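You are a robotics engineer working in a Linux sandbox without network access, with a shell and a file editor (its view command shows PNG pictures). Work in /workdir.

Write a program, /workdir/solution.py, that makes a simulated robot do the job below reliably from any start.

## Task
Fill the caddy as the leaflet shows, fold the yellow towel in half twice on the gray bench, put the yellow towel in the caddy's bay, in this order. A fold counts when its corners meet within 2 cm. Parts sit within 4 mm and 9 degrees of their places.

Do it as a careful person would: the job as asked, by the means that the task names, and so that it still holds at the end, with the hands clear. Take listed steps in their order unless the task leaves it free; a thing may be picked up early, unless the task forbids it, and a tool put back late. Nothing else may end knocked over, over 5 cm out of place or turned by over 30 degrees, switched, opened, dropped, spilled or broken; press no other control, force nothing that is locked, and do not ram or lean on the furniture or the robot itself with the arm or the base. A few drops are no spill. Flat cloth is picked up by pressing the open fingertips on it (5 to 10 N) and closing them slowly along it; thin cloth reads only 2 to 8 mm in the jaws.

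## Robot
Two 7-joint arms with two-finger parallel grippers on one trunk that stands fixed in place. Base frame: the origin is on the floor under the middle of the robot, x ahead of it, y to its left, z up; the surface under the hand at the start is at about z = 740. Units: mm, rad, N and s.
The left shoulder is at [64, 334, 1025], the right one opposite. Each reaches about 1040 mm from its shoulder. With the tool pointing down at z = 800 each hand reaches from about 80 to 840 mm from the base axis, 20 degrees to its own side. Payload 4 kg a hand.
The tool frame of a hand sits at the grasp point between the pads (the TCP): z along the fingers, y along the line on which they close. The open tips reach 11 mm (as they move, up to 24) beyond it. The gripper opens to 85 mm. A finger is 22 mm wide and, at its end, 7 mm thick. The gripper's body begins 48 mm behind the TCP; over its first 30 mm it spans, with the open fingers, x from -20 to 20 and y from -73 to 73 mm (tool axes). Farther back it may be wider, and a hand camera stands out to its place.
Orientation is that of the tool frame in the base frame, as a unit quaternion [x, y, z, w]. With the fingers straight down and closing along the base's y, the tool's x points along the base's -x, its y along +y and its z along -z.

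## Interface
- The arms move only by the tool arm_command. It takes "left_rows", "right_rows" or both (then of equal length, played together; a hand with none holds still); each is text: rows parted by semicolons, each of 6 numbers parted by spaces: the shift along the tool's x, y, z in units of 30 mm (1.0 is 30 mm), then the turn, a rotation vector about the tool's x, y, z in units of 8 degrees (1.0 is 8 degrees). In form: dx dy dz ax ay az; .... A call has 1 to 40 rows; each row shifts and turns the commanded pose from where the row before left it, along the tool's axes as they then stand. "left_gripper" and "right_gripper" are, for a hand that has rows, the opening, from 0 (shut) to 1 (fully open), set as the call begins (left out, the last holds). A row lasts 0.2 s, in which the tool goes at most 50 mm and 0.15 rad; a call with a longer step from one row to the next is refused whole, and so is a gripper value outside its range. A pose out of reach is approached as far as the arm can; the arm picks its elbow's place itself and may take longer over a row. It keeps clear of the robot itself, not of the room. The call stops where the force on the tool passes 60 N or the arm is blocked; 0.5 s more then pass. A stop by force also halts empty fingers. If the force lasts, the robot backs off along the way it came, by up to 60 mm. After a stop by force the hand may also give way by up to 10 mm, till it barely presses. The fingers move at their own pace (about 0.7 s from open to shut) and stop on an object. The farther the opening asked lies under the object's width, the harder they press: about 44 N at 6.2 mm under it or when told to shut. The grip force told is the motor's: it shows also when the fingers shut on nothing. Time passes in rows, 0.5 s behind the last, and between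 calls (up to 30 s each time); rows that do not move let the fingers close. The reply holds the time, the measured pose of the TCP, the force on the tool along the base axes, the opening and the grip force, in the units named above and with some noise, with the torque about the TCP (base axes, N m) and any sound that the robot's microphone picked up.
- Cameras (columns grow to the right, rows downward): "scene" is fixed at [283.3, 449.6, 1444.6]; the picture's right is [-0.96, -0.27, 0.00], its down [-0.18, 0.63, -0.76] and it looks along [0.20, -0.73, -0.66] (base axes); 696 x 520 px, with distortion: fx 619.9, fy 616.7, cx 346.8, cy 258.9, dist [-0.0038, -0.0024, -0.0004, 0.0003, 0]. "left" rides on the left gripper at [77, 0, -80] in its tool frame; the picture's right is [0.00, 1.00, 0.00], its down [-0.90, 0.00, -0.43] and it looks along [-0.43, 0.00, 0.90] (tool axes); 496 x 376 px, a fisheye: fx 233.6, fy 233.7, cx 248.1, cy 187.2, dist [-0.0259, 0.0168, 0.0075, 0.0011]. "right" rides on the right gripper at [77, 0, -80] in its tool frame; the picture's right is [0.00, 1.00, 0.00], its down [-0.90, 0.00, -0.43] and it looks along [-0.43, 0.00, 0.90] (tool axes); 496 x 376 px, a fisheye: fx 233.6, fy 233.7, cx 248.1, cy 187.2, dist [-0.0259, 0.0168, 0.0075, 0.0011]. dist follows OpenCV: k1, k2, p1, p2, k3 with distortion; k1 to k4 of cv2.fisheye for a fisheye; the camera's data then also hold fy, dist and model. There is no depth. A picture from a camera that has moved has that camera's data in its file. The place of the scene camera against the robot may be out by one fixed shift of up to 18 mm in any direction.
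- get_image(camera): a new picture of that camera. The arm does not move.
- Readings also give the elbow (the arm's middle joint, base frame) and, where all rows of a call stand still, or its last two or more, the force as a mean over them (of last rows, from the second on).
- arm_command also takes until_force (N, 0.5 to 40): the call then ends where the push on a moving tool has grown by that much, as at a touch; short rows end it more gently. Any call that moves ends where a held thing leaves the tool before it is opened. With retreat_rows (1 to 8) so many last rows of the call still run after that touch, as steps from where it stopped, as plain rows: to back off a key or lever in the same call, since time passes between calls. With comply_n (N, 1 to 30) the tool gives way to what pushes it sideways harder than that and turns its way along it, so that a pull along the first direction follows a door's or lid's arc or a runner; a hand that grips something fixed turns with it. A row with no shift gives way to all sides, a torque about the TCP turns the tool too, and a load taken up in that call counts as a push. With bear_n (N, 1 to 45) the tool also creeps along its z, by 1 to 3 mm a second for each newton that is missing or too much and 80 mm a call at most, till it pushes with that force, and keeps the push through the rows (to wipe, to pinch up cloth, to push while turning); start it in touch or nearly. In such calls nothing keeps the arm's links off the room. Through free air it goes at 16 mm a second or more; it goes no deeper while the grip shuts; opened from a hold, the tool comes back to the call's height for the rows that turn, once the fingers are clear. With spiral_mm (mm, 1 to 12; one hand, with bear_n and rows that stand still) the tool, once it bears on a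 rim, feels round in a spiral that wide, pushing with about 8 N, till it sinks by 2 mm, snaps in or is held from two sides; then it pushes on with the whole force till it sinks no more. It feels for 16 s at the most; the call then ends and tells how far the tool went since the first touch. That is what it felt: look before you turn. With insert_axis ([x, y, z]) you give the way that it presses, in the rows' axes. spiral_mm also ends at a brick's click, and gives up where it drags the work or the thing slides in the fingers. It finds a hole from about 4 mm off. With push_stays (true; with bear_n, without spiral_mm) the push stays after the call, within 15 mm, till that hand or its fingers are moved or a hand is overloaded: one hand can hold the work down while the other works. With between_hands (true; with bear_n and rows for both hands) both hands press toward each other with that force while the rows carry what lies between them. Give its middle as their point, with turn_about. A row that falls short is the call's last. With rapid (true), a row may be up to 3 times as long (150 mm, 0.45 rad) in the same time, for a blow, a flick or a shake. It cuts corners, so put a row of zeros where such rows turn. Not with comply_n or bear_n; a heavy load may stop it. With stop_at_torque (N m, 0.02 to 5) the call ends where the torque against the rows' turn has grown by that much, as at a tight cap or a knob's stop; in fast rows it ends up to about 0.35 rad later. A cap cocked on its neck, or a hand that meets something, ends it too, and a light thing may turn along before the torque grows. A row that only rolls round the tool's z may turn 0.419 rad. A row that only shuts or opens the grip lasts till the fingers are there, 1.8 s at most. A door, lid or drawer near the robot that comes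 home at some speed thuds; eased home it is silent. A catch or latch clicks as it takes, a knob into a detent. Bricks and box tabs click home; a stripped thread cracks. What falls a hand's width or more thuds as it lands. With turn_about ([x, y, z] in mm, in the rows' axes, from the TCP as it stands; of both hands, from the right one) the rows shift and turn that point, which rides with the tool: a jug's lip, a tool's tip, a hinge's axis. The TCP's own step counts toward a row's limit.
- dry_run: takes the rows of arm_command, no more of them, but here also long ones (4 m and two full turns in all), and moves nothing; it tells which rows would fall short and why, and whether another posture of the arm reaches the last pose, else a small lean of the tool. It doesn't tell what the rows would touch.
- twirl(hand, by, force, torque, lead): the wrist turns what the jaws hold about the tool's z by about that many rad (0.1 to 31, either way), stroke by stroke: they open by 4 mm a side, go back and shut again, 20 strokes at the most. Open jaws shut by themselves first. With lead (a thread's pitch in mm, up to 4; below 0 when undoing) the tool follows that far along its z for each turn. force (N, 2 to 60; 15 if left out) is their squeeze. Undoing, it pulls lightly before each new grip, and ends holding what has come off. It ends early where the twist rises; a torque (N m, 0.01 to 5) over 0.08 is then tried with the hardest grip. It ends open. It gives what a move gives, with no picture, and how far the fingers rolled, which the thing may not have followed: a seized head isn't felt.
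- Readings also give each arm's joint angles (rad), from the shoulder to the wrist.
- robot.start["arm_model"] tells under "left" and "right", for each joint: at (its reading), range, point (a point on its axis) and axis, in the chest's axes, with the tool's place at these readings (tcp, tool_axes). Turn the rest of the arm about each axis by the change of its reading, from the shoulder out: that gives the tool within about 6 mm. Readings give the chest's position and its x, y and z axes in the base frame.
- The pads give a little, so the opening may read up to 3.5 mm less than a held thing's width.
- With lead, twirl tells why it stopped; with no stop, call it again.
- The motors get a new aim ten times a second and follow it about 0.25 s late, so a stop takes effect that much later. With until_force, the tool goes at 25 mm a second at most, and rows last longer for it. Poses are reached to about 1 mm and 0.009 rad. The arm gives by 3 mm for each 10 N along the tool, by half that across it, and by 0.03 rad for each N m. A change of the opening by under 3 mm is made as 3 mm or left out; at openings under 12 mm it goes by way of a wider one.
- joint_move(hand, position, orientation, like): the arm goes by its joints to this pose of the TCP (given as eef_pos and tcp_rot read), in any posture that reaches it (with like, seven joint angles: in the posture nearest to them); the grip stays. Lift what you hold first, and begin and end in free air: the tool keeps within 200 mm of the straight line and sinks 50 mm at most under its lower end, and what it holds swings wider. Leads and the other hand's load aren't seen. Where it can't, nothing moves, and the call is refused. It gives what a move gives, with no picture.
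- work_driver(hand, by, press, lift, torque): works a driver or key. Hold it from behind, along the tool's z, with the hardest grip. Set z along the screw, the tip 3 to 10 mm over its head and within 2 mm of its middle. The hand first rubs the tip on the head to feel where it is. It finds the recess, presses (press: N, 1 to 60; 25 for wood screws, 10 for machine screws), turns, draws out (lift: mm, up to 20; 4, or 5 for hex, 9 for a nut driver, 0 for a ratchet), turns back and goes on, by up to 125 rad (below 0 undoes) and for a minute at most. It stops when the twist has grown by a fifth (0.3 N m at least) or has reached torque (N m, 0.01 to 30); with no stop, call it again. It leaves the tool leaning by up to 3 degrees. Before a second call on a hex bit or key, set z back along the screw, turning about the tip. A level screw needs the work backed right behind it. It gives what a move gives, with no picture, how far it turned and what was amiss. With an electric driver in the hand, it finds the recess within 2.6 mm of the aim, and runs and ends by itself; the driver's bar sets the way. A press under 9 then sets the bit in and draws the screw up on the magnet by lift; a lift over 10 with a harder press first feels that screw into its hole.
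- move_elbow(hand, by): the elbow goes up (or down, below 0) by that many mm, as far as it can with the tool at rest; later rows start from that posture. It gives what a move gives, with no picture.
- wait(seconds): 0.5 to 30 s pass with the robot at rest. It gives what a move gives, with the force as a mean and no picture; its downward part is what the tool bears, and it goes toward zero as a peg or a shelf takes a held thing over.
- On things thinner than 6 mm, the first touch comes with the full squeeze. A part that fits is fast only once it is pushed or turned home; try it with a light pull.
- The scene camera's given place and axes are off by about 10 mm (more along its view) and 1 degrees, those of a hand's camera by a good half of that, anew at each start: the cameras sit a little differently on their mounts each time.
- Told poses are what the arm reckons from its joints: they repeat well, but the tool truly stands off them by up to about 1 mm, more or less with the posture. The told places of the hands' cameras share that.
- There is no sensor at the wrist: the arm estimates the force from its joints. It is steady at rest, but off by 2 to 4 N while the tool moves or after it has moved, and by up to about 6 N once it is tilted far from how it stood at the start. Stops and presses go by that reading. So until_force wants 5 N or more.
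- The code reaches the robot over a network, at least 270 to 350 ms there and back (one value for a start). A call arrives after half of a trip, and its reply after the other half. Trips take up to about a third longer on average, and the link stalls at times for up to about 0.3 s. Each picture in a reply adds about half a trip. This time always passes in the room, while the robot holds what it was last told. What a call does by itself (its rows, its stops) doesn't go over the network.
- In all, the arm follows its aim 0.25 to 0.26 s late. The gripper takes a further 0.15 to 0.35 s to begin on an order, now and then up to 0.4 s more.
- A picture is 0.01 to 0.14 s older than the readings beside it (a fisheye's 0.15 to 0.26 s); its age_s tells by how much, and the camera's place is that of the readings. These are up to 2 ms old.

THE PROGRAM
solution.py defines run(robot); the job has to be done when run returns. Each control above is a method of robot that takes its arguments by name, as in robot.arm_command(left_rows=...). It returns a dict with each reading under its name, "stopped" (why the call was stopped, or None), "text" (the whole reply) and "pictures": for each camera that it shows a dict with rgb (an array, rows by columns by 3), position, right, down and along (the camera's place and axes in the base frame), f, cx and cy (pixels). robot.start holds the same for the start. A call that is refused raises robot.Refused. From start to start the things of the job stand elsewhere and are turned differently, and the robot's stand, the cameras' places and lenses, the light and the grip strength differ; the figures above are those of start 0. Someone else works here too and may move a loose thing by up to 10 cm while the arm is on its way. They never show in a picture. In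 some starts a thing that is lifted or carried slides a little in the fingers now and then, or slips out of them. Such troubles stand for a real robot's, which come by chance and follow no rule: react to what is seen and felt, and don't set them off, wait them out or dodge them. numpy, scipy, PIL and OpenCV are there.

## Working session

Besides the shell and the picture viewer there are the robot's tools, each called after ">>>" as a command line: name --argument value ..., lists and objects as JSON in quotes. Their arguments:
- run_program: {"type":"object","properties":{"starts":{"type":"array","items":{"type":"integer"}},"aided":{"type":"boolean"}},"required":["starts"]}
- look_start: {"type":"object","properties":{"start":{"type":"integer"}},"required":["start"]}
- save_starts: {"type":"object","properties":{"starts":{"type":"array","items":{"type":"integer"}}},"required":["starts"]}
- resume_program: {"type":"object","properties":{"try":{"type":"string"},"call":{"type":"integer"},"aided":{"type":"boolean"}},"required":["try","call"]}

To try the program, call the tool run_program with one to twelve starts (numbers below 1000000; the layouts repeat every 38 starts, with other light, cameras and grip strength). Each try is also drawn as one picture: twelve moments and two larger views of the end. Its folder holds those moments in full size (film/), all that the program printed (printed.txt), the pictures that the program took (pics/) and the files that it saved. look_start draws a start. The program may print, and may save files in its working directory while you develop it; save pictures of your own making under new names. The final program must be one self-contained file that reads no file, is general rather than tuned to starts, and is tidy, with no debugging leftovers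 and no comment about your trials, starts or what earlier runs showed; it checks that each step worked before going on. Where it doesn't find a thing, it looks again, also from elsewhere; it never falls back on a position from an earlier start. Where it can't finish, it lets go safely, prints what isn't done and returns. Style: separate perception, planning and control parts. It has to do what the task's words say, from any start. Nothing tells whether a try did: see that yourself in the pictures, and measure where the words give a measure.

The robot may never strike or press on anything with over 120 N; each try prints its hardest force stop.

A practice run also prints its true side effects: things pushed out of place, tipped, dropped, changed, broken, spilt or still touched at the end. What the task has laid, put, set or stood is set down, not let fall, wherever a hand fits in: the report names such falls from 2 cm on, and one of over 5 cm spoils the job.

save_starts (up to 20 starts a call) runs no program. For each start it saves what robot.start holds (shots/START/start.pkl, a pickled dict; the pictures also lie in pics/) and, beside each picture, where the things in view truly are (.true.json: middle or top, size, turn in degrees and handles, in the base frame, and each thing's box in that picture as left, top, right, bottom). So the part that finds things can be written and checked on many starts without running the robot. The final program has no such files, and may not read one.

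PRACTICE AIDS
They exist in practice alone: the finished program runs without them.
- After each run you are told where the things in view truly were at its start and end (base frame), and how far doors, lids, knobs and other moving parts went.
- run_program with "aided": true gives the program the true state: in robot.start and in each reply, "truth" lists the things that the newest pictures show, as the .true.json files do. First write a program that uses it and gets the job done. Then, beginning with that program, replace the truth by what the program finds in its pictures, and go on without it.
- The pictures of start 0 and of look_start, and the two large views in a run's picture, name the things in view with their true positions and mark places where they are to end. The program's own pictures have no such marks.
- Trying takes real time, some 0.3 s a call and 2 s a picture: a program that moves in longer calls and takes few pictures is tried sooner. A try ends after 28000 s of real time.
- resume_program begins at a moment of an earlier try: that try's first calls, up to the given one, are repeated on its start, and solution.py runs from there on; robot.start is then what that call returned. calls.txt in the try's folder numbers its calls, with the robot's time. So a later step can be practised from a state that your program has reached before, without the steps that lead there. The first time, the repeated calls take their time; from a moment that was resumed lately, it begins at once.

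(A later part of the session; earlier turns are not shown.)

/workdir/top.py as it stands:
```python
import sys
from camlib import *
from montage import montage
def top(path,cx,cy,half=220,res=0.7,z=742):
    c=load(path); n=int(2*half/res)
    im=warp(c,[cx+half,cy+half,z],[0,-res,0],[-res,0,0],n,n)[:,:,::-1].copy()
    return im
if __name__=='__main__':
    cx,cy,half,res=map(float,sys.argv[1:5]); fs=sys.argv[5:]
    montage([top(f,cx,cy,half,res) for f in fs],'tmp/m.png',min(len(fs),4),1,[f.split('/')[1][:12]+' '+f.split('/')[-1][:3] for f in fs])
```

```bash
cd /workdir; cat src/30_kin.py src/32_room.py; cat exp/tw.py exp/_th.py exp/tr.py exp/full.py exp/_fh.py; cat rs.sh lg.sh
```

```text
# ============================================================================
# Planning: the arm's reach
# ============================================================================

class Reach:
    """Closed-form kinematics of one arm (shoulder, elbow and wrist as points)."""

    def __init__(self, model, chest):
        points = np.array(model["point"], float) + chest
        self.limit = np.array(model["range"], float)[:, 1]
        self.shoulder = at_height(points[0], points[1][2])
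        self.upper = distance(points[3], points[1])
        self.fore = distance(points[5], points[3])
        self.hand = distance(np.add(model["tcp"], chest), points[5])
        mirror = np.sign(model["axis"][0][2])
        self.sign = vec(mirror, 1, -mirror, 1, -mirror, 1, -mirror)

    def joints(self, p, R, swivel=0.0):
        """Joint angles for tool poses (n, 3) and (n, 3, 3), and the wrist's span."""
        to_wrist = p - self.hand * R[:, :, 2] - self.shoulder
        span = np.linalg.norm(to_wrist, axis=1)
        along = to_wrist / span[:, None]
        d = np.clip(span, self.upper - self.fore + 1, self.upper + self.fore - 0.1)
        rise = np.arccos((self.upper ** 2 + d ** 2 - self.fore ** 2) / (2 * self.upper * d))[:, None]
        above = unit(UP - along * along[:, 2:])
        out = np.cos(swivel) * above + np.sin(swivel) * np.cross(along, above)
        upper = np.cos(rise) * along + np.sin(rise) * out
        fore = unit(along * d[:, None] - self.upper * upper)
        hinge = unit(np.cross(upper, fore))
        wrist = np.stack([np.cross(hinge, fore), hinge, fore], axis=1) @ R
        ahead = np.where(np.sum(upper[:, :2] * along[:, :2], axis=1) < 0, -1.0, 1.0)
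        base = np.arctan2(ahead * upper[:, 1], ahead * upper[:, 0])
        side = np.stack([-np.sin(base), np.cos(base), 0 * base], axis=1)
        twist = np.arctan2(np.sum(np.cross(side, hinge) * upper, axis=1), np.sum(side * hinge, axis=1))
        q = np.stack([base, ahead * np.arccos(upper[:, 2]), twist,
                      np.arccos(np.clip(np.sum(upper * fore, axis=1), -1, 1)),
                      np.arctan2(wrist[:, 1, 2], wrist[:, 0, 2]), np.arccos(np.clip(wrist[:, 2, 2], -1, 1)),
                      np.arctan2(-wrist[:, 2, 1], wrist[:, 2, 0])], axis=1)
        return q * self.sign, span

    def slack(self, q, span):
        """How far postures are from the arm's limits, in rad (100 mm of span count as 1)."""
        room = self.limit - np.abs(q)
        room[:, [4, 6]] -= 0.25
        return np.minimum(room.min(axis=1), (self.upper + self.fore - 6 - span) / 100)

    def flipped(self, q):
        """The same tool poses with the wrist bent the other way."""
        other = q * vec(1, 1, 1, 1, 1, -1, 1)
        other[:, [4, 6]] = wrap(other[:, [4, 6]] + np.pi, 2 * np.pi)
        return other

    def posture(self, poses):
        """The least twisted posture for each pose, and its slack."""
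        q, span = self.joints(*stacked(poses))
        q = np.where(np.abs(q[:, 4:5]) > 1.9, self.flipped(q), q)
        return q, self.slack(q, span)

    def ease(self, poses):
        return float(self.posture(poses)[1].min())

    def follow(self, poses, now):
        """Least slack along a dense path that begins at joint angles `now`, and its last posture."""
        q, span = self.joints(*stacked(poses))
        last = np.array(now, float)
        for i, options in enumerate(np.stack([q, self.flipped(q)], axis=1)):
            options[:, [4, 6]] = last[[4, 6]] + wrap(options[:, [4, 6]] - last[[4, 6]], 2 * np.pi)
            last = q[i] = options[np.argmin(np.abs(options - last)[:, 4:].sum(axis=1))]
        slack = self.slack(q, span)
        return float(slack[min(len(slack) - 1, 3):].min()), last

    def way(self, start, goals, now, step=48.0):
        """A dense path through poses that rolls the wrist the way it has room for, and its least slack."""
        path, least = [], np.inf
        for goal in goals:
            legs = [between(start, goal, rows_needed(start, goal, step, way), way) for way in (False, True)]
            outcomes = [self.follow(leg, now) for leg in legs]
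            way = int(outcomes[0][0] < 0.05 and outcomes[1][0] > outcomes[0][0] + 0.1)
            path += legs[way] + [goal]
            start, now, least = goal, outcomes[way][1], min(least, outcomes[way][0])
        return path, least


def stacked(poses):
    return np.array([pose.p for pose in poses]), np.array([pose.R for pose in poses])


def between(start, end, count, long_way=False):
    """Poses after `start` up to `end`: a straight line, a swing of the fingers and a roll about them."""
    swing, roll = swing_and_roll(start, end, long_way)
    return [Pose(start.p + (end.p - start.p) * s, rot_vector(swing * s) @ start.R @ rot_z(roll * s))
            for s in np.arange(1, count + 1) / count]


def swing_and_roll(start, end, long_way=False):
    swing = swing_between(start.R[:, 2], end.R[:, 2])
    roll = bearing(((rot_vector(swing) @ start.R).T @ end.R)[:, 0])
    return swing, roll - np.copysign(360.0, roll) if long_way else roll


def rows_needed(start, end, step, long_way=False, turn=0.14):
    swing, roll = swing_and_roll(start, end, long_way)
    angle = np.hypot(np.linalg.norm(swing), np.radians(roll))
    return max(1, int(np.ceil(max(distance(start.p, end.p) / step, angle / turn))))


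# ============================================================================
# Planning: room for the hand
# ============================================================================

def box_surface(box, spacing):
    axes = [np.linspace(low, high, int(np.ceil((high - low) / spacing)) + 1) for low, high in np.reshape(box, (3, 2))]
    points = np.stack(np.meshgrid(*axes, indexing="ij"), axis=-1)
    shell = np.ones(points.shape[:3], bool)
    shell[1:-1, 1:-1, 1:-1] = False
    return points[shell]


@lru_cache(maxsize=None)
def hand_points(opening):
    """Points on the fingers and on the rest of the hand, in the tool frame."""
    boxes = hand_boxes(opening)
    return (np.vstack([box_surface(box, 6) for box in boxes[:4]]),
            np.vstack([box_surface(box, 12) for box in boxes[4:]]))


class Relief:
    """The heights of all things on the bench, widened by several margins. What stays above it is free."""

    MARGINS = (1.0, 4.0, 8.0, 14.0)

    def __init__(self, scene, without=None, extra=()):
        self.grid = Grid(0, 1300, -1200, 800, 2.0)
        top = np.full(self.grid.x.shape, BENCH_Z, np.float32)
        shapes = [*scene.furniture(), *scene.part_shapes(without), *extra]
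        for shape in sorted(shapes, key=lambda shape: shape[:, 2].max()):
            fill_hull(top, ((shape[:, :2] - self.grid.origin) / 2)[:, ::-1], float(shape[:, 2].max()))
        walls = (self.grid.x > scene.bench[1] - 15) | (self.grid.y < scene.bench[2] + 15)
        self.tops = [np.where(walls, WALL_TOP, cv2.dilate(top, disc(margin / 2))) for margin in self.MARGINS]

    def cells(self, points):
        index = np.clip(np.round((points[..., :2] - self.grid.origin) / 2), 0, np.subtract(self.grid.x.shape, 1))
        return tuple(np.moveaxis(index.astype(int), -1, 0))

    def rise(self, poses, points):
        """For each margin and pose: how far points that ride on the pose must go up to be free."""
        p, R = stacked(poses)
        placed = points @ R.transpose(0, 2, 1) + p[:, None]
        cells = self.cells(placed)
        return np.array([(top[cells] - placed[..., 2]).max(axis=1) for top in self.tops])

    def free_spots(self, scene, count=7):
        """Points of flat, bare tops with room round them, the handiest first; none on the towel's side."""
        inner = scene.on_bench(self.grid.points(BENCH_Z), 15) & (self.grid.y < scene.caddy.p[1] + CADDY_HALF[1])
        room = sum(2 * cv2.distanceTransform(np.uint8(inner & (self.tops[0] == level)), cv2.DIST_L2, 3)
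                   for level in (BENCH_Z, BOARD_Z, FLOOR_Z))
        away = np.hypot(self.grid.x - HANDY_PLACE[0], self.grid.y - HANDY_PLACE[1])
        score = np.where(room > 45, np.minimum(room, 85) - 0.2 * away, -np.inf)
        for _ in range(count):
            cell = np.unravel_index(score.argmax(), score.shape)
            yield self.grid.place(*cell, self.tops[0][cell])
            score[np.hypot(self.grid.x - self.grid.x[cell], self.grid.y - self.grid.y[cell]) < 100] = -np.inf


def leg_over(reach, relief, start, goal, now, points):
    """Poses up, across and down to a goal that keep points of the tool frame over everything."""
    height = min(start.p[2], goal.p[2])
    for _ in range(3):
        stops = [pose.at_height(max(pose.p[2], height)) for pose in (start, goal)]
        across = [stops[0]] + reach.way(stops[0], stops[1:], now, 20.0)[0]
        lifts = relief.rise(across, points)[-1] + 12
        if lifts.max() < 1:
            return [stop for stop, end in zip(stops, (start, goal)) if stop.p[2] > end.p[2] + 1] + [goal]
        height = max(pose.p[2] + lift for pose, lift in zip(across, lifts) if lift > 0)
    return None


def route(reach, relief, start, goal, now, opening, load=None, least_slack=-0.03):
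    """A dense path to a goal that keeps the hand and its load over everything, or None if the arm has none."""
    points = np.vstack([*hand_points(round(opening)), *([] if load is None else [load])])
    middle = between(start, goal, 2)[0]
    inward = unit(at_height(reach.shoulder - middle.p, 0))
    neutral = hand_down(bearing(middle.R[:, 1]) + 90)
    best = (least_slack, None)
    for via in (None, Pose(middle.p, neutral), Pose(middle.p + 110 * inward, neutral), middle.shifted(-90 * inward)):
        ends = [start, goal] if via is None else [start, via.at_height(max(via.p[2], 900)), goal]
        legs = [leg_over(reach, relief, a, b, now, points) for a, b in zip(ends, ends[1:])]
        if all(legs):
            path, slack = reach.way(start, sum(legs, []), now)
            if slack > 0.03:
                return path
            best = max(best, (slack, path), key=lambda entry: entry[0])
    return best[1]


def overhead_poses(reach, pose):
    """Poses in reach, high enough to swing the hand freely, over a pose or drawn in from it."""
    inward = unit(at_height(reach.shoulder - pose.p, 0))
    for pull in (0, 70, 140, 210, -80):
        high = pose.shifted(pull * inward).at_height(max(pose.p[2], SAFE_Z))
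        if reach.ease([high]) > 0.1:
            yield high


def run(robot):
    spy = Spy(robot); rig = Rig(spy); towel_hook(spy, 10, 450)
    try:
        scene, views = survey(rig); folder = Folder(rig, scene)
        calibrate_camera(rig.right, scene, views); scene.bench = find_bench(views); log('> mount', rig.right.mount.round(2).tolist())
        folder.fold_and_stow(); print('DONE', spread(spy), I(scene.caddy.local(corners(spy))))
    except (Trouble, Enough) as t: print('FAILED', t)
def print(*a): log('!!', *a); builtins.print(*a)
def corners(spy): return np.array(spy.truth['yellow towel']['own_corners'], float)
def spread(spy):
    C = corners(spy); return round(max(distance(a, b) for a in C for b in C))
def I(a): return str(np.round(a).astype(int).tolist()).replace(', ', ',')
class Enough(Exception): pass
def towel_hook(spy, limit=99, until=9999):
    count = [0]
    def before(name):
        f = getattr(Folder, name)
        def g(self, *a, **k):
            count[0] += 1
            if count[0] > limit or spy.last['time'] > until: raise Enough()
            log('!! STEP', name, f'#{spy.n} t{spy.last["time"]}'); return f(self, *a, **k)
        setattr(Folder, name, g)
    for n in ('fetch', 'open_out', 'lay_anew', 'fold_sheet', 'fold_strip', 'stow'): before(n)
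    def looked(self, o, *a, **k):
        sc = self.scene
        pickle.dump(dict(bench=sc.bench, frames=[(f.p, f.R) for f in (sc.caddy, sc.board, sc.leaflet)], mount=self.right.mount), open('scene.pkl', 'wb'))
        if 'yellow towel' not in spy.truth: return
        C = corners(spy); p = o.panel(10)
        if misfit(p, self.folds) < 4:
            F = Pose(p.middle, rot_z(p.direction)); L = F.local(C)
            pairs = sorted(distance(a, b) for a, b in itertools.combinations(C, 2))
            log(f'!!   panel#{spy.n} f{self.folds} m{misfit(p, self.folds):.2f}', I(p.middle[:2]), round(p.direction), 'L', p.lengths, 'W', p.widths, 'stray', I(p.strays), 'blunt', I(p.blunts), 'C', I(L), I([pairs[:4], pairs[:2], pairs[-1:]][self.folds]))
        else: log(f'!!   look#{spy.n}', f'area {o.area / np.prod(TOWEL):.2f}', 'cut', len(o.cut), 'flaws', I([h.flaw for h in hems(p)]), 'C', I(C - self.site.corner))
    wrapm(Folder, 'look', looked)
    def pinched(self, r, holds, station, *a, **k):
        if 'yellow towel' not in spy.truth: return
        C = corners(spy)
        log('!!   pinch', *[f"{arm.side[0]} w{arm.width} at{I(self.fingertips(arm)[:2] - self.site.corner[:2])} corner {min(distance(c, arm.pose.apply(FINGERTIPS)) for c in C):.0f}" for arm in holds])
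    wrapm(Folder, 'pinch', pinched)
    wrapm(Folder, 'gather', lambda self, r, poses, op, *a: all(self.has_cloth(arm) for arm in poses) or log(f'!!   MISS#{spy.n} op{op}', *[f'{arm.side[0]} w{arm.width} lean{180 - tilt_of(arm.pose):.0f}' for arm in poses]))
    def caught(self, r, arm):
        C = corners(spy); k = np.argmin([distance(c, arm.pose.p) for c in C])
        log(f'!!   caught {arm.side[0]} w{arm.width} L{r:.0f} corner{k}', I(arm.pose.local(C[k])), 'z', I(C[:, 2]))
    wrapm(Folder, 'catch_lowest', caught)
    f = hanging_tip
    def tip(views, top, bite):
        t = f(views, top, bite); C = corners(spy); log('!!   tip', None if t is None else I(t - top), 'true', I(C[C[:, 2].argmin()] - top)); return t
    globals()['hanging_tip'] = tip
def load_scene(rig, run):
    d = pickle.load(open(f'/workdir/runs/{run}/scene.pkl', 'rb')); rig.right.mount = d['mount']
    return Scene(d['bench'], *[Pose(*f) for f in d['frames']])
def run(robot):
    spy = Spy(robot); rig = Rig(spy); towel_hook(spy, STEPS, spy.last['time'] + 300)
    try:
        scene = load_scene(rig, f'{FROM}_start{START}'); folder = Folder(rig, scene); folder.place = folder.site.at(170, 170); folder.folds = FOLDS
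        folder.fold_and_stow(); print('DONE', spread(spy), I(scene.caddy.local(corners(spy))))
    except (Trouble, Enough) as t: print('FAILED', t)
job = run
def run(robot):
    spy = Spy(robot); hook(spy); towel_hook(spy, 14, 1300)
    wrapm(Packer, 'fill', lambda s, r: log(f'!! FILLED #{spy.n} t{spy.last["time"]}'))
    try: job(spy)
    except Enough: print('ENOUGH')
    log('!! END spread', spread(spy), f't{spy.last["time"]}')
def hook(spy):
    def err(part, pose):
        t = spy.truth.get(part.name)
        return f"err{pose.apply(part.middle) - t['centre']} tilt {tilt_of(pose):.1f}/{t['tilt']}" + (f" yaw {wrap(pose.yaw - t['yaw'] - 90, 90):.1f}" if part.turns else '') if t else ''
    def found(tag):
        def after(sc, r, part, *a, **k):
            f = sc.parts.get(part); log('>', tag, part.name, r, f and f'{f.likeness:.2f} ' + err(part, f.pose))
        return after
    for n in ('confirm', 'confirm_in_hole', 'seek'): wrapm(Scene, n, found(n))
    wrapm(Scene, 'finding_in_hole', lambda sc, r, part, v: log('> inhole', part.name, f'{r.likeness:.2f}', err(part, r.pose)))
    wrapm(Scene, 'held_pose', lambda sc, r, part, view, exp: log('> held', 'slid' if distance(r.p, exp.p) > 0.01 else 'same', r.p - exp.p, f'L{likeness(sc.sights(part, [view], view.tool.p), view.tool @ r):.2f}', err(part, view.tool @ r)))
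    def cad(sc, r, *a):
        t = spy.truth['green caddy']; log('> caddy', r, np.round(sc.caddy.p[:2], 2).tolist(), f'{sc.caddy.yaw:.2f}', t['centre'], t['yaw'] + 90)
    wrapm(Scene, 'confirm_caddy', cad)
    f = Packer.feel_into_hole
    def lower(self, part, place):
        r = f(self, part, place); log('> lowered', r, self.arm.pose.p - place.p); return r
    Packer.feel_into_hole = lower
    g = Packer.pick
    def pick(self, part, plan):
        fl = lambda P: f"{wrap(bearing(P.R[:,1])+90):.0f}/{np.degrees(np.arcsin(P.R[2,0])):.0f}"
        log('>> PLAN', part.name, f'{plan.cost:.1f}', (plan.start @ plan.grip.tool).p, fl(plan.start @ plan.grip.tool), '->', (plan.target @ plan.grip.tool).p, fl(plan.target @ plan.grip.tool), plan.grip.opening)
        return g(self, part, plan)
    Packer.pick = pick
#!/bin/bash
# rs.sh FROM STEPS FOLDS [exp]: build a resume experiment
cd /workdir; echo "FROM, STEPS, FOLDS = '$1', $2, $3" > exp/_par.py; ./build.sh _th _par ${4:-tr}
#!/bin/bash
# lg.sh RUN [pattern]: summary lines of a run's log
d=$(ls -d /workdir/runs/$1* | head -${3:-9}); for r in $d; do echo "== ${r##*/}"; grep -- "${2:-^!!}" $r/log.txt | cut -c1-200; done
```

```bash
cd /workdir; cat src/10_geom.py src/15_models.py; cat runs/046_start29/printed.txt | head -80
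```

```text
# ============================================================================
# Geometry helpers (mm; angles in degrees unless they are joint angles)
# ============================================================================

UP = np.array([0.0, 0.0, 1.0])


def vec(*values):
    return np.array(values, float)


def unit(v):
    v = np.asarray(v, float)
    return v / (np.linalg.norm(v, axis=-1, keepdims=True) + 1e-12)


def distance(a, b):
    return float(np.linalg.norm(np.subtract(a, b)))


def wrap(angle, period=360.0):
    return (angle + period / 2) % period - period / 2


def bearing(v):
    return float(np.degrees(np.arctan2(v[1], v[0])))


def heading(angle):
    return vec(np.cos(np.radians(angle)), np.sin(np.radians(angle)), 0.0)


def at_height(point, z):
    return vec(point[0], point[1], z)


def rot_z(angle):
    c, s = np.cos(np.radians(angle)), np.sin(np.radians(angle))
    return np.array([[c, -s, 0], [s, c, 0], [0, 0, 1]])


def rot_y(angle):
    c, s = np.cos(np.radians(angle)), np.sin(np.radians(angle))
    return np.array([[c, 0, s], [0, 1, 0], [-s, 0, c]])


def rot_x(angle):
    c, s = np.cos(np.radians(angle)), np.sin(np.radians(angle))
    return np.array([[1, 0, 0], [0, c, -s], [0, s, c]])


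def rot_vector(v):
    """Rotation matrix of a rotation vector in rad."""
    return cv2.Rodrigues(np.asarray(v, float))[0]


def swing_between(a, b):
    """The shortest rotation vector that turns one unit vector into another."""
    axis = np.cross(a, b)
    return unit(axis) * np.arctan2(np.linalg.norm(axis), a @ b)


def hand_down(facing, lean=0.0):
    """Tool axes with the fingers down and the camera on the side `facing`.

    A positive lean swings the fingers toward that side and the camera up.
    """
    return rot_z(facing) @ rot_y(-lean) @ np.diag([1.0, -1.0, -1.0])


class Pose:
    """A rigid frame: origin p, and axes in the columns of R."""

    def __init__(self, p, R=None):
        self.p = np.array(p, float)
        self.R = np.eye(3) if R is None else np.array(R, float)

    def __matmul__(self, other):
        return Pose(self.p + self.R @ other.p, self.R @ other.R)

    def inverse(self):
        return Pose(-self.R.T @ self.p, self.R.T)

    def apply(self, points):
        return np.asarray(points, float) @ self.R.T + self.p

    def local(self, points):
        return (np.asarray(points, float) - self.p) @ self.R

    def shifted(self, shift):
        return Pose(self.p + shift, self.R)

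    def turned(self, R, about):
        return Pose(about + R @ (self.p - about), R @ self.R)

    def at_height(self, z):
        return Pose(at_height(self.p, z), self.R)

    def backed(self, length):
        return Pose(self.p - length * self.R[:, 2], self.R)

    def is_near(self, other, gap, turn):
        """Is it within so many mm and rad of another pose?"""
        return distance(self.p, other.p) < gap and Rotation.from_matrix(self.R.T @ other.R).magnitude() < turn

    @property
    def yaw(self):
        return bearing(self.R[:, 0])


# ============================================================================
# Models: the shapes of the things and of the hand
# ============================================================================

BENCH_Z = 740.0
BENCH_SIZE = (780.0, 1380.0)
WALL_TOP = 1500.0
SAFE_Z = 1040.0                # at this height a hand may swing freely
HANDY_PLACE = vec(520, -500)   # where the right hand works most freely

# The caddy's frame stands on the bench in its middle; x points from the insert to the bay.
CADDY_HALF = (156.0, 106.0)
WALL = 6.0
RIM_Z, INSERT_Z, FLOOR_Z = BENCH_Z + 30, BENCH_Z + 20.5, BENCH_Z + 6
INSERT_END = -40.0
BAY_MIDDLE = vec(55, 0, 0)

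# The drying board's frame stands on the bench in its middle; x points to the rack of ribs.
BOARD_HALF = (165.0, 80.0)
BOARD_Z, RACK_Z = BENCH_Z + 9, BENCH_Z + 29
RACK = (38.0, 158.0, -50.0, 50.0)
BRUSH_BLOCK = (-150.0, -120.0, 25.0, 55.0)

# The leaflet's frame stands on the bench under its middle; x points away from the reader.
LEAFLET_HALF = (97.0, 210.0)
LEAFLET_HEIGHT = 265.0

# The towel's sides, and by what they are divided after no, one and two folds.
TOWEL = (317.0, 294.0)
FOLDED = ((1, 1), (1, 2), (2, 2))

SIDES = {"left": 1, "right": -1}
BLADE_LENGTH = 80.0
FULL_OPENING = 85.0
CAMERA_AT = vec(77, 0, -80)
CAMERA_AIM = unit(vec(-0.3, 0, 0.95))  # a line of sight well clear of the fingers


def turned(*profile):
    """Vertices of a round convex piece from (radius, height) pairs."""
    angles = np.linspace(0, 2 * np.pi, 24, endpoint=False)
    return np.vstack([np.c_[r * np.cos(angles), r * np.sin(angles), np.full(24, z)] for r, z in profile])


def box_corners(x0, x1, y0, y1, z0, z1):
    return np.array(list(itertools.product((x0, x1), (y0, y1), (z0, z1))), float)


def rib_blade():
    outline = ((-40, 0), (-40, 21), (-28, 39), (-19, 48.5), (-11, 50.5), (28, 54.5), (34, 53.7),
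               (38, 51), (40, 46), (40, 21), (40, 0))
    return np.array([(x, y, z) for y, z in outline for x in (-3, 3)], float)


@dataclass(frozen=True, eq=False)
class Part:
    """A part of the kit. Its frame stands in the middle of its foot, turned like the caddy's."""
    name: str
    pieces: tuple      # convex pieces as (vertices, colour)
    hole: tuple        # x, y and the half sizes of its hole in the caddy's frame
    turns: int         # how many ways round it fits its hole; 0 if it is round
    holds: tuple       # heights at which the pads may hold it, and its width there; the best first
    lying: float       # tilt of its axis when it lies on its side
    stand: tuple = ()  # x, y of its stand on the drying board

    @property
    def vertices(self):
        return np.vstack([vertices for vertices, _ in self.pieces])

    @property
    def height(self):
        return float(self.vertices[:, 2].max())

    @property
    def middle(self):
        return vec(0, 0, self.height / 2)

    @property
    def mark(self):
        """The colour by which it is best found."""
        return next(colour for _, colour in self.pieces if colour != "white")

    @property
    def is_blade(self):
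        return self.turns == 1

    @property
    def is_slim(self):
        return self.holds[0][1] < 15

    @property
    def is_reversible(self):
        return len(self.pieces) == 1 and not self.turns

    def has_flats(self, height):
        return self.turns == 4 and height < self.pieces[0][0][:, 2].max()

    def shapes(self, pose):
        return [pose.apply(vertices) for vertices, _ in self.pieces]

    def askew(self):
        """Poses in its hole besides the upright one: a blade may ride on an end of its slot, a stick lean on the rim."""
        if self.is_blade:
            return [Pose([0, -7 * side, 7.5], rot_x(-11 * side)) for side in (1, -1)]
        return [Pose(rot_z(turn) @ vec(-1, 0, 0.5), rot_z(turn) @ rot_y(7.8) @ rot_z(-turn))
                for turn in range(0, 360, 10) if self.is_slim]


def rib(colour, slot, stand):
    return Part(f"{colour} rib", ((rib_blade(), colour),), (slot, 50.2, 4, 41), 1, ((37, 6),), 90, (stand, 0))


def knob(colour):
    return (turned((7.5, 20), (7, 33)), colour), (turned((7, 33), (9.6, 41), (9.6, 48), (8, 52)), colour)


# The leaflet's steps, in its order.
KIT = (
    rib("red", -54.5, 55), rib("blue", -94.3, 141), rib("bamboo", -134.2, 98),
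    Part("slip jar", ((turned((18, 0), (18, 40)), "white"), (turned((18.5, 40), (18.5, 50)), "blue")),
         (-64.6, -20.8, 19, 19), 0, ((34, 37), (41, 37), (15, 36)), 89.3),
    Part("texture roller", ((turned((9.8, 0), (9.8, 66)), "orange"),),
         (-59.7, -82.6, 11, 11), 0, ((44, 20), (54, 20), (33, 20)), 90),
    Part("round stamp", ((turned((13, 0), (13, 20)), "brown"), *knob("brown")),
         (-128.5, -16.7, 14, 14), 0, ((39, 20), (44, 20), (10, 26)), 96.9),
    Part("square stamp", ((box_corners(-11, 11, -11, 11, 0, 20), "black"), *knob("black")),
         (-128.4, -79.6, 12, 12), 4, ((39, 20), (44, 20), (10, 22)), 92.9),
    Part("slip brush", ((turned((5, 0), (5, 103)), "bamboo"), (turned((5.4, 103), (5.4, 112)), "black"),
                        (turned((5, 112), (6, 120), (4, 131), (0.5, 140)), "white")),
         (-95.6, -52.7, 6, 6), 0, ((88, 11), (96, 11), (60, 11), (25, 11)), 89.5, (-135, 40)),
)


def fingertip_reach(opening):
    """How far the fingertips stand beyond the TCP."""
    return float(np.sqrt(57.15 ** 2 - (opening / 2 - 5.5) ** 2) - 32.8)


def hand_boxes(opening):
    """The hand as boxes (x0, x1, y0, y1, z0, z1) in the tool frame; the two pads come first."""
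    gap, tip = opening / 2, fingertip_reach(opening)
    finger = [(-11, 11, gap, gap + 7, tip - 38, tip),
              (-7.5, 7.5, gap + 7, gap + 13.5, tip - 38, tip - 6),
              (-19, 19, gap, gap + 34, tip - 54, tip - 38),
              (-19, 19, min(gap, 22), min(gap + 54, 73), -100, tip - 54)]
    boxes = [box for x0, x1, y0, y1, z0, z1 in finger
             for box in ((x0, x1, y0, y1, z0, z1), (x0, x1, -y1, -y0, z0, z1))]
    return np.array(boxes + [(-19, 19, -45, 45, -100, -48), (-58, -30, -19, 19, -120, -80),
                             (35, 98, -17, 17, -125, -84), (30, 80, -48, 48, -175, -136),
                             (-36, 36, -38, 38, -260, -98), (-48, 48, -48, 48, -360, -260)], float)


DONE 26 [[101,92,14],[111,73,18],[122,78,7],[115,80,21]]
```

```bash
cd /workdir; ./lg.sh 046; cat tmp/trace.py; cat tmp/top.py; cat tmp/ol.py; cat tmp/mv.py
```

```text
== 046_start13
!!   look#20 area 0.22 cut 0 flaws [215,180,197] C [[94,18,1],[39,73,24],[188,31,1],[194,-59,3]]
!! STEP fetch #20 t45.3
!!   look#22 area 0.20 cut 0 flaws [237,195,198] C [[94,18,1],[39,73,24],[188,31,1],[194,-59,3]]
!!   pinch r w4.1 at[64,61] corner 18
!!   look#33 area 0.25 cut 0 flaws [227,138,266] C [[254,146,12],[364,51,20],[173,176,1],[107,133,1]]
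!! STEP open_out #33 t75.0
!!   pinch r w7.5 at[133,128] corner 37
!!   tip [48,-5,-297] true [45,25,-315]
!!   caught l w2.0 L303 corner2 [3,-1,-27] z [1247,1074,1099,1323]
== 046_start22
!!   look#20 area 0.23 cut 0 flaws [207,153,254] C [[242,-39,1],[182,32,20],[337,-4,18],[392,-34,2]]
!! STEP fetch #20 t44.0
!!   look#22 area 0.21 cut 0 flaws [223,152,253] C [[242,-39,1],[182,32,20],[337,-4,18],[392,-34,2]]
!!   pinch r w3.3 at[208,23] corner 9
!!   look#33 area 0.33 cut 0 flaws [248,75,202] C [[255,169,1],[335,83,32],[156,162,9],[125,112,4]]
!! STEP open_out #33 t74.9
!!   pinch l w2.2 at[102,170] corner 46
!!   tip [-5,-16,-270] true [-24,-15,-291]
!!   caught r w1.9 L271 corner2 [-14,-15,-10] z [1219,1103,1141,1371]
!!   tip [-36,45,-306] true [-40,47,-336]
!!   caught l w1.5 L309 corner3 [33,-5,-5] z [1214,1373,1148,1058]
!!   look#67 area 0.53 cut 65 flaws [34,96,190] C [[166,181,3],[316,2,17],[111,220,1],[285,415,43]]
!!   MISS#73 op28.0 r w0.0 lean2
!!   pinch r w2.2 at[129,224] corner 9
!!   look#84 area 0.56 cut 0 flaws [163,44,120] C [[151,139,12],[54,82,1],[315,12,9],[350,284,2]]
!! STEP lay_anew #84 t194.6
!!   pinch l w2.2 at[68,95] corner 12 r w2.2 at[324,28] corner 15
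!!   panel#97 f0 m2.04 [515,95] 1 L [293.7 284.2] W [281.8 272.1] stray [5,7,19,4] blunt [6,6,3,1] C [[-142,140,1],[131,139,19],[144,-116,8],[-112,-159,3]] [256,259,274,300]
!! STEP lay_anew #97 t240.2
!!   pinch l w2.2 at[95,28] corner 28 r w2.2 at[355,26] corner 19
!!   panel#110 f0 m3.46 [518,94] -1 L [256.  283.1] W [289.4 285.1] stray [4,5,6,6] blunt [1,5,8,2] C [[-125,144,1],[-133,-132,1],[119,-150,3],[89,139,6]] [214,252,276,290]
!! STEP lay_anew #110 t282.4
!!   pinch l w3.0 at[99,28] corner 10 r w3.0 at[353,21] corner 13
!!   panel#123 f0 m2.43 [509,93] -1 L [287.8 283.4] W [268.8 263.5] stray [5,6,10,12] blunt [6,3,8,4] C [[-143,133,3],[129,130,16],[147,-113,15],[-102,-97,1]] [234,243,249,272]
!! STEP lay_anew #123 t328.0
!!   pinch l w6.3 at[90,38] corner 31 r w3.3 at[347,24] corner 25
!! towel: the hands did not get it to its place: stopped in row 7 (left hand): the held thing left the tool; the commanded pose is now the measured one
!!   look#142 area 0.26 cut 0 flaws [239,122,205] C [[4,57,5],[137,139,1],[283,129,15],[54,147,12]]
!! STEP open_out #142 t388.5
!!   pinch r w3.0 at[18,80] corner 11
!!   tip [6,33,-384] true [25,48,-388]
!!   caught l w1.9 L385 corner2 [7,1,0] z [1405,1147,1005,1109]
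!!   tip [12,-25,-306] true [8,-22,-327]
!!   caught r w1.9 L307 corner0 [24,0,6] z [1066,1200,1390,1195]
!!   look#175 area 0.40 cut 40 flaws [212,112,97] C [[285,-7,13],[136,176,17],[291,391,37],[148,198,38]]
!!   MISS#182 op28.0 r w0.0 lean2
!!   pinch r w4.1 at[154,193] corner 26
!!   look#193 area 0.45 cut 0 flaws [92,207,216] C [[74,-20,11],[346,1,2],[337,275,1],[371,28,3]]
!! FAILED 
== 046_start29
!!   look#20 area 0.25 cut 0 flaws [166,188,225] C [[189,6,1],[168,82,24],[273,-5,1],[225,-67,2]]
!! STEP open_out #20 t44.1
!!   pinch r w2.9 at[175,65] corner 10
!!   tip [-45,12,-354] true [-56,12,-373]
!!   caught l w2.0 L357 corner3 [21,1,10] z [1155,1392,1130,1021]
!!   tip [10,64,-333] true [12,64,-351]
!!   caught r w1.7 L344 corner1 [19,1,11] z [1199,1044,1176,1376]
!!   look#53 area 0.45 cut 41 flaws [76,164,189] C [[110,193,9],[324,3,10],[234,135,3],[292,408,27]]
!!   pinch r w2.0 at[129,198] corner 9
!!   panel#66 f0 m2.61 [550,36] -8 L [288.3 293.4] W [262.2 255.3] stray [3,2,3,10] blunt [1,2,4,4] C [[140,-129,1],[-153,-127,1],[-131,73,3],[160,85,3]] [201,215,290,293]
!! STEP lay_anew #66 t154.2
!!   pinch l w2.3 at[55,50] corner 10 r w2.0 at[315,13] corner 17
!!   panel#79 f0 m0.71 [558,49] 0 L [311.8 309.2] W [288.9 292.2] stray [6,2,3,5] blunt [8,1,2,5] C [[150,-146,1],[155,133,12],[-154,147,1],[-157,-149,1]] [279,296,307,309]
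!! STEP fold_sheet #79 t195.3
!!   pinch l w2.3 at[219,289] corner 135 r w2.3 at[216,27] corner 140
!!   panel#94 f1 m0.24 [539,15] 27 L [295.7 290.7] W [157.6 157.5] stray [3,2,3,2] blunt [1,4,1,1] C [[-148,73,1],[128,61,1],[148,80,4],[-150,77,2]] [4,27]
!! STEP fold_strip #94 t235.1
!!   pinch l w11.3 at[170,178] corner 103 r w3.5 at[232,66] corner 160
!!   panel#111 f2 m0.98 [565,-86] 1 L [162.5 147.1] W [158.8 157.4] stray [14,14,4,3] blunt [2,17,5,6] C [[-84,61,5],[-65,67,12],[-64,81,1],[-68,78,13]] [29]
!! STEP stow #111 t281.0
!!   pinch r w7.2 at[227,26] corner 89
!!   panel#124 f2 m1.30 [618,-330] -21 L [153.8 154.3] W [154.2 114.6] stray [9,8,7,9] blunt [12,1,2,2] C [[58,76,14],[66,57,18],[77,61,7],[70,64,21]] [26]
!! DONE 26 [[101,92,14],[111,73,18],[122,78,7],[115,80,21]]
== 046_start3
!!   look#20 area 0.26 cut 0 flaws [219,139,204] C [[286,-47,1],[237,23,17],[380,-63,20],[398,-137,31]]
!! STEP fetch #20 t45.1
!!   look#22 area 0.24 cut 0 flaws [219,138,211] C [[286,-47,1],[237,23,17],[380,-63,20],[398,-137,31]]
!!   pinch r w2.7 at[263,5] corner 15
!!   look#33 area 0.31 cut 0 flaws [215,52,195] C [[270,155,1],[368,53,12],[178,158,8],[137,130,1]]
!! STEP open_out #33 t75.1
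!!   pinch r w3.1 at[115,138] corner 11
!!   tip [-62,34,-303] true [-71,27,-320]
!!   caught l w2.1 L309 corner1 [24,0,9] z [1179,1069,1191,1404]
!! SHORT ['right hand out of reach, approached as far as the arm can: row 1']
import sys; sys.path.insert(0,'/workdir')
from dev import *
# trace.py run first last : corners in the frame between the hands
T=pickle.load(open(glob.glob(f'runs/{sys.argv[1]}*/trace.pkl')[0],'rb'))
I=lambda a: str(np.round(a).astype(int).tolist()).replace(', ',',')
for t in T:
    if int(sys.argv[2])<=t['n']<=int(sys.argv[3]):
        P=[Pose(t[h][0],Rotation.from_quat(t[h][1]).as_matrix()).apply(vec(0,0,fingertip_reach(t[h][2]))) for h in ('left','right')]
        s,half=pair_pinch(*[at_height(p,740) for p in P]); F=Pose(s.point,rot_z(s.direction))
        print(t['n'],t['t'],f'dir{s.direction:.0f} half{half:.0f} z',I([p[2]-740 for p in P]),'w',t['left'][2],t['right'][2],I(F.local(t['C'])))
import sys; sys.path.insert(0,'/workdir')
from dev import *
# top.py cols run:n,n ... : rectified views with true corners
ims=[];L=[]
for a in sys.argv[2:]:
    run,ns=a.split(':'); d=pickle.load(open(f'runs/{run}/scene.pkl','rb')); sc=Scene(d['bench'],*[Pose(*f) for f in d['frames']]); S=Site(sc)
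    for v in views(run,'right',d['mount']):
        if v.n in eval(ns+','):
            im=plane(v,Pose(S.corner),-30,480,-30,500,1.5,4).copy()
            for k,c in enumerate(v.truth.get('yellow towel',{}).get('own_corners',[])):
                q=v.on_level(v.project(np.array(c,float)),744)-S.corner; cv2.putText(im,str(k),(int((500-q[1])/1.5)-3,int((480-q[0])/1.5)+3),0,0.4,(255,0,0),1)
            ims.append(im); L.append(f'{run[4:]} {v.n}')
show(ims,int(sys.argv[1]),min(1.5,1300/353/int(sys.argv[1])),L)
import sys; sys.path.insert(0,'/workdir')
from dev import *
# ol.py cols run:n,n ... : outlines on rectified views
ims=[];L=[]
for a in sys.argv[2:]:
    run,ns=a.split(':'); sc,m=load_scene(run); S=Site(sc)
    for v in views(run,'right',m):
        if v.n in eval(ns+','):
            im=plane(v,Pose(S.corner),-30,450,-70,440,1.5,3).copy()
            o=find_towel([v],sc,3)
            q=o.border-S.corner; pts=np.c_[(440-q[:,1])/1.5,(450-q[:,0])/1.5]
            cv2.polylines(im,[np.int32(pts*16)],True,(0,0,255),1,cv2.LINE_AA,4)
            for k,c in enumerate(v.truth.get('yellow towel',{}).get('own_corners',[])):
                q=v.on_level(v.project(np.array(c,float)),743)-S.corner; cv2.putText(im,str(k),(int((440-q[1])/1.5)-3,int((450-q[0])/1.5)+3),0,0.4,(255,0,0),1)
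            p=o.panel(10)
            ims.append(im); L.append(f'{run[4:]} {v.n} a{o.area/np.prod(TOWEL):.2f} m{misfit(p,0):.1f} {[round(h.flaw) for h in hems(p)]}')
show(ims,int(sys.argv[1]),min(1.5,1400/340/int(sys.argv[1])),L)
import sys; sys.path.insert(0,'/workdir')
from dev import *
# mv.py cols scale run:slice ...
ims=[];L=[]
for a in sys.argv[3:]:
    run,ns=a.split(':',1); V=views(run)
    V=eval('V['+ns+']') if ':' in ns else [v for v in V if v.n in eval(ns+',')]
    ims+=[v.rgb for v in V]; L+=[f'{run[4:]} {v.side[0]}{v.n}' for v in V]
show(ims,int(sys.argv[1]),float(sys.argv[2]),L)
```

```bash
cd /workdir; python3 tmp/ol.py 4 046_start22:84,97,110,123 046_start29:66,79,94,111; python3 tmp/trace.py 046_start22 84 125; python3 tmp/trace.py 046_start29 66 112
```

```text
85 198.9 dir23 half258 z [251,99] w 27.8 28.1 [[-114,-86,12],[-225,-100,1],[-13,-267,9],[126,-31,2]]
86 202.2 dir75 half133 z [99,99] w 27.8 28.1 [[65,63,12],[-15,142,1],[-15,-129,9],[256,-93,2]]
87 203.5 dir75 half133 z [53,52] w 27.8 28.1 [[65,63,12],[-15,142,1],[-15,-128,9],[256,-92,2]]
88 206.4 dir75 half133 z [7,8] w 27.8 28.1 [[65,63,12],[-14,144,1],[-14,-125,2],[256,-92,2]]
89 208.4 dir75 half133 z [1,1] w 28.1 28.1 [[65,63,12],[-14,145,1],[-14,-126,1],[256,-93,2]]
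90 214.4 dir75 half132 z [1,2] w 2.2 2.2 [[65,66,1],[0,144,1],[0,-118,4],[248,-89,1]]
91 220.3 dir-0 half132 z [329,326] w 1.9 1.9 [[-15,146,64],[-1,145,328],[-1,-116,328],[27,-135,58]]
92 225.7 dir0 half132 z [9,12] w 1.9 1.9 [[-262,138,1],[0,145,10],[-1,-116,14],[-227,-160,3]]
93 227.3 dir-0 half132 z [10,12] w 28.5 28.1 [[-262,138,1],[-2,141,19],[-10,-120,22],[-227,-160,3]]
94 229.5 dir-0 half133 z [103,106] w 28.1 28.1 [[-262,138,1],[11,142,19],[28,-113,8],[-227,-160,3]]
95 234.5 dir24 half263 z [249,106] w 28.1 28.1 [[-126,91,1],[124,-18,19],[34,-257,8],[-218,-195,3]]
96 240.2 dir8 half205 z [249,297] w 28.1 85.1 [[-73,5,1],[198,-30,19],[179,-285,8],[-80,-295,3]]
98 244.3 dir26 half265 z [249,99] w 28.1 28.5 [[-131,97,1],[116,-20,19],[19,-256,8],[-231,-187,3]]
99 247.8 dir89 half130 z [100,99] w 28.1 28.5 [[264,149,1],[271,-124,19],[16,-143,8],[-33,111,3]]
100 249.0 dir89 half130 z [53,52] w 28.5 28.5 [[264,150,1],[271,-123,19],[16,-143,8],[-34,112,3]]
101 251.9 dir89 half129 z [8,8] w 28.1 28.5 [[263,151,1],[271,-122,19],[17,-144,5],[-35,112,3]]
102 253.9 dir89 half130 z [2,1] w 28.5 28.5 [[263,151,1],[271,-122,19],[17,-144,1],[-34,112,4]]
103 256.3 dir90 half130 z [1,2] w 2.2 2.2 [[254,153,1],[263,-121,19],[12,-144,1],[-25,117,2]]
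104 262.6 dir0 half128 z [328,329] w 2.2 2.2 [[12,147,72],[14,-116,64],[7,-140,313],[-25,119,325]]
105 267.8 dir-0 half129 z [12,11] w 2.2 2.2 [[-239,149,1],[-248,-127,1],[-12,-140,2],[-23,124,12]]
106 269.5 dir-0 half129 z [13,11] w 28.5 28.5 [[-239,149,1],[-248,-127,1],[-13,-140,6],[-25,142,6]]
107 271.7 dir-0 half128 z [109,106] w 28.5 28.5 [[-239,150,1],[-248,-126,1],[3,-145,3],[-25,144,6]]
108 276.7 dir24 half263 z [250,106] w 28.5 28.5 [[-102,89,1],[-225,-159,1],[-4,-280,3],[90,-6,6]]
109 282.4 dir8 half206 z [250,297] w 28.5 85.1 [[-49,11,1],[-98,-261,1],[147,-317,3],[162,-27,6]]
111 286.5 dir26 half267 z [250,100] w 28.5 28.5 [[-106,95,1],[-234,-149,1],[-17,-276,3],[84,-3,6]]
112 289.9 dir88 half127 z [101,100] w 28.5 28.5 [[272,135,1],[-5,135,1],[-15,-117,3],[273,-79,6]]
113 291.1 dir88 half127 z [54,53] w 28.5 28.5 [[271,136,1],[-5,135,1],[-15,-116,3],[272,-78,6]]
114 294.0 dir88 half127 z [9,8] w 28.5 28.5 [[271,137,1],[-6,135,1],[-14,-115,3],[273,-77,6]]
115 296.0 dir88 half127 z [1,1] w 28.5 28.5 [[271,136,1],[-5,137,1],[-12,-116,1],[271,-79,5]]
116 302.0 dir88 half127 z [1,2] w 3.0 3.0 [[262,144,1],[0,137,1],[0,-114,2],[261,-78,4]]
117 308.2 dir0 half128 z [328,328] w 3.0 3.0 [[-20,137,61],[0,137,328],[0,-113,328],[42,-82,70]]
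118 313.4 dir-0 half128 z [11,8] w 3.0 3.0 [[-264,140,3],[0,137,12],[0,-113,8],[-227,-91,1]]
119 315.1 dir-0 half128 z [12,8] w 27.8 28.1 [[-263,140,3],[-4,125,20],[1,-112,20],[-227,-91,1]]
120 317.3 dir-0 half129 z [107,103] w 27.8 27.8 [[-263,140,3],[9,131,16],[20,-112,15],[-228,-91,1]]
121 322.4 dir25 half263 z [251,104] w 27.8 28.1 [[-127,90,3],[116,-32,16],[25,-257,15],[-191,-134,1]]
122 328.0 dir8 half207 z [251,297] w 27.8 85.1 [[-73,5,3],[195,-43,16],[171,-286,15],[-71,-228,1]]
124 332.1 dir25 half264 z [251,100] w 27.8 28.1 [[-129,93,3],[112,-32,16],[18,-256,15],[-196,-130,1]]
125 334.2 dir25 half264 z [250,100] w 27.8 28.1 [[-129,93,3],[112,-32,16],[18,-257,15],[-196,-131,1]]
67 158.5 dir22 half263 z [251,99] w 27.5 28.4 [[10,-279,1],[-244,-133,1],[-126,30,3],[132,-103,3]]
68 161.7 dir81 half131 z [100,100] w 27.5 28.4 [[-9,-148,1],[-10,145,1],[190,125,3],[205,-165,3]]
69 163.1 dir81 half131 z [53,53] w 27.5 28.4 [[-9,-148,1],[-11,145,1],[190,125,3],[205,-165,3]]
70 165.9 dir81 half131 z [8,8] w 27.5 28.4 [[-9,-148,1],[-11,145,1],[190,125,3],[205,-165,3]]
71 167.9 dir82 half132 z [0,1] w 28.1 28.4 [[-10,-147,1],[-10,147,1],[190,125,3],[204,-165,3]]
72 169.7 dir82 half131 z [1,1] w 2.3 2.0 [[0,-147,1],[-1,141,0],[155,144,3],[197,-143,1]]
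73 175.6 dir-0 half131 z [328,325] w 2.0 1.7 [[0,-148,325],[0,143,328],[-7,153,41],[2,-141,35]]
74 180.8 dir-0 half132 z [13,12] w 2.0 1.7 [[0,-147,12],[0,144,13],[-281,149,1],[-280,-147,1]]
75 182.5 dir-0 half132 z [14,13] w 28.1 27.5 [[-4,-144,14],[4,131,29],[-279,150,1],[-280,-146,1]]
76 184.7 dir-0 half133 z [109,108] w 28.1 28.1 [[26,-142,1],[29,137,12],[-280,149,1],[-281,-147,1]]
77 189.7 dir25 half263 z [251,108] w 28.1 27.5 [[20,-283,1],[140,-31,12],[-135,110,1],[-261,-158,1]]
78 195.3 dir8 half205 z [251,297] w 28.1 85.3 [[174,-313,1],[218,-37,12],[-86,20,1],[-131,-273,1]]
80 198.2 dir11 half242 z [251,100] w 28.1 50.5 [[147,-284,1],[205,-11,12],[-96,61,1],[-155,-229,1]]
81 200.6 dir-1 half132 z [100,100] w 49.9 50.5 [[152,-144,1],[153,135,12],[-156,145,1],[-155,-151,1]]
82 202.0 dir-1 half132 z [53,53] w 49.9 50.5 [[152,-144,1],[153,135,12],[-156,144,1],[-155,-152,1]]
83 204.8 dir-1 half132 z [8,8] w 49.9 50.5 [[153,-144,1],[153,136,12],[-156,144,1],[-154,-152,1]]
84 206.8 dir-1 half132 z [1,2] w 50.5 50.5 [[152,-144,1],[152,135,12],[-157,144,1],[-155,-152,1]]
85 212.8 dir-1 half131 z [1,1] w 3.2 3.5 [[138,-148,1],[134,138,12],[-138,148,1],[-139,-150,1]]
86 215.1 dir-1 half131 z [1,2] w 4.9 4.9 [[138,-147,1],[137,136,12],[-142,147,1],[-141,-150,1]]
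87 216.6 dir-1 half131 z [1,2] w 2.3 2.3 [[139,-147,1],[135,137,12],[-140,147,1],[-139,-151,1]]
88 221.4 dir-62 half133 z [164,165] w 2.3 2.3 [[12,-146,24],[21,136,32],[6,147,24],[5,-148,23]]
89 225.1 dir-62 half131 z [12,12] w 2.3 2.3 [[-140,-147,1],[-123,129,1],[-141,149,4],[-143,-149,2]]
90 226.7 dir-62 half131 z [11,12] w 16.5 16.5 [[-139,-147,1],[-123,129,1],[-141,149,4],[-143,-149,2]]
91 228.9 dir-59 half129 z [106,103] w 16.5 16.5 [[-157,-137,1],[-126,138,1],[-143,159,4],[-160,-138,2]]
92 232.3 dir-0 half254 z [250,103] w 16.5 16.5 [[-88,-123,1],[164,-8,1],[173,17,4],[-91,-121,2]]
93 235.1 dir9 half218 z [250,228] w 16.5 85.3 [[-144,-142,1],[123,-66,1],[135,-43,4],[-146,-139,2]]
95 240.6 dir14 half226 z [250,100] w 16.5 70.5 [[-177,-119,1],[95,-69,1],[110,-47,4],[-180,-116,2]]
96 243.5 dir28 half66 z [99,100] w 69.9 70.5 [[-147,79,1],[130,63,1],[149,81,4],[-149,83,2]]
97 244.8 dir28 half67 z [52,54] w 69.9 70.5 [[-148,78,1],[129,63,1],[148,81,4],[-150,81,2]]
98 247.6 dir28 half67 z [8,8] w 69.9 70.5 [[-147,79,1],[129,62,1],[149,80,4],[-149,82,2]]
99 249.7 dir28 half66 z [2,3] w 70.5 71.3 [[-147,78,1],[129,62,1],[148,80,4],[-148,82,2]]
100 255.7 dir29 half64 z [1,3] w 11.3 3.5 [[-118,79,1],[102,59,1],[121,76,5],[-119,82,2]]
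101 260.1 dir0 half67 z [143,143] w 4.9 3.5 [[-15,63,9],[-15,66,29],[-3,81,25],[-14,78,27]]
102 263.3 dir0 half67 z [11,11] w 4.9 3.5 [[-132,66,7],[-112,73,12],[-109,85,1],[-116,84,12]]
103 264.9 dir0 half67 z [10,11] w 15.7 15.7 [[-131,66,7],[-111,72,12],[-108,84,1],[-114,83,13]]
104 267.2 dir-0 half70 z [100,100] w 15.7 15.7 [[-108,6,6],[-90,16,12],[-88,29,1],[-95,26,12]]
105 270.2 dir13 half236 z [250,100] w 15.7 15.7 [[-88,-138,6],[-69,-132,12],[-64,-120,1],[-71,-122,12]]
106 272.6 dir8 half330 z [249,184] w 15.7 15.7 [[-39,-86,5],[-20,-82,12],[-17,-68,1],[-21,-71,13]]
108 278.3 dir2 half223 z [250,167] w 15.7 85.3 [[2,-195,5],[22,-190,12],[23,-176,1],[19,-178,13]]
110 281.0 dir10 half290 z [250,167] w 15.7 85.3 [[-56,-124,5],[-37,-122,12],[-33,-108,1],[-38,-110,13]]
112 283.5 dir17 half248 z [250,100] w 15.7 85.3 [[-102,-157,5],[-82,-156,12],[-77,-143,1],[-82,-145,13]]
```

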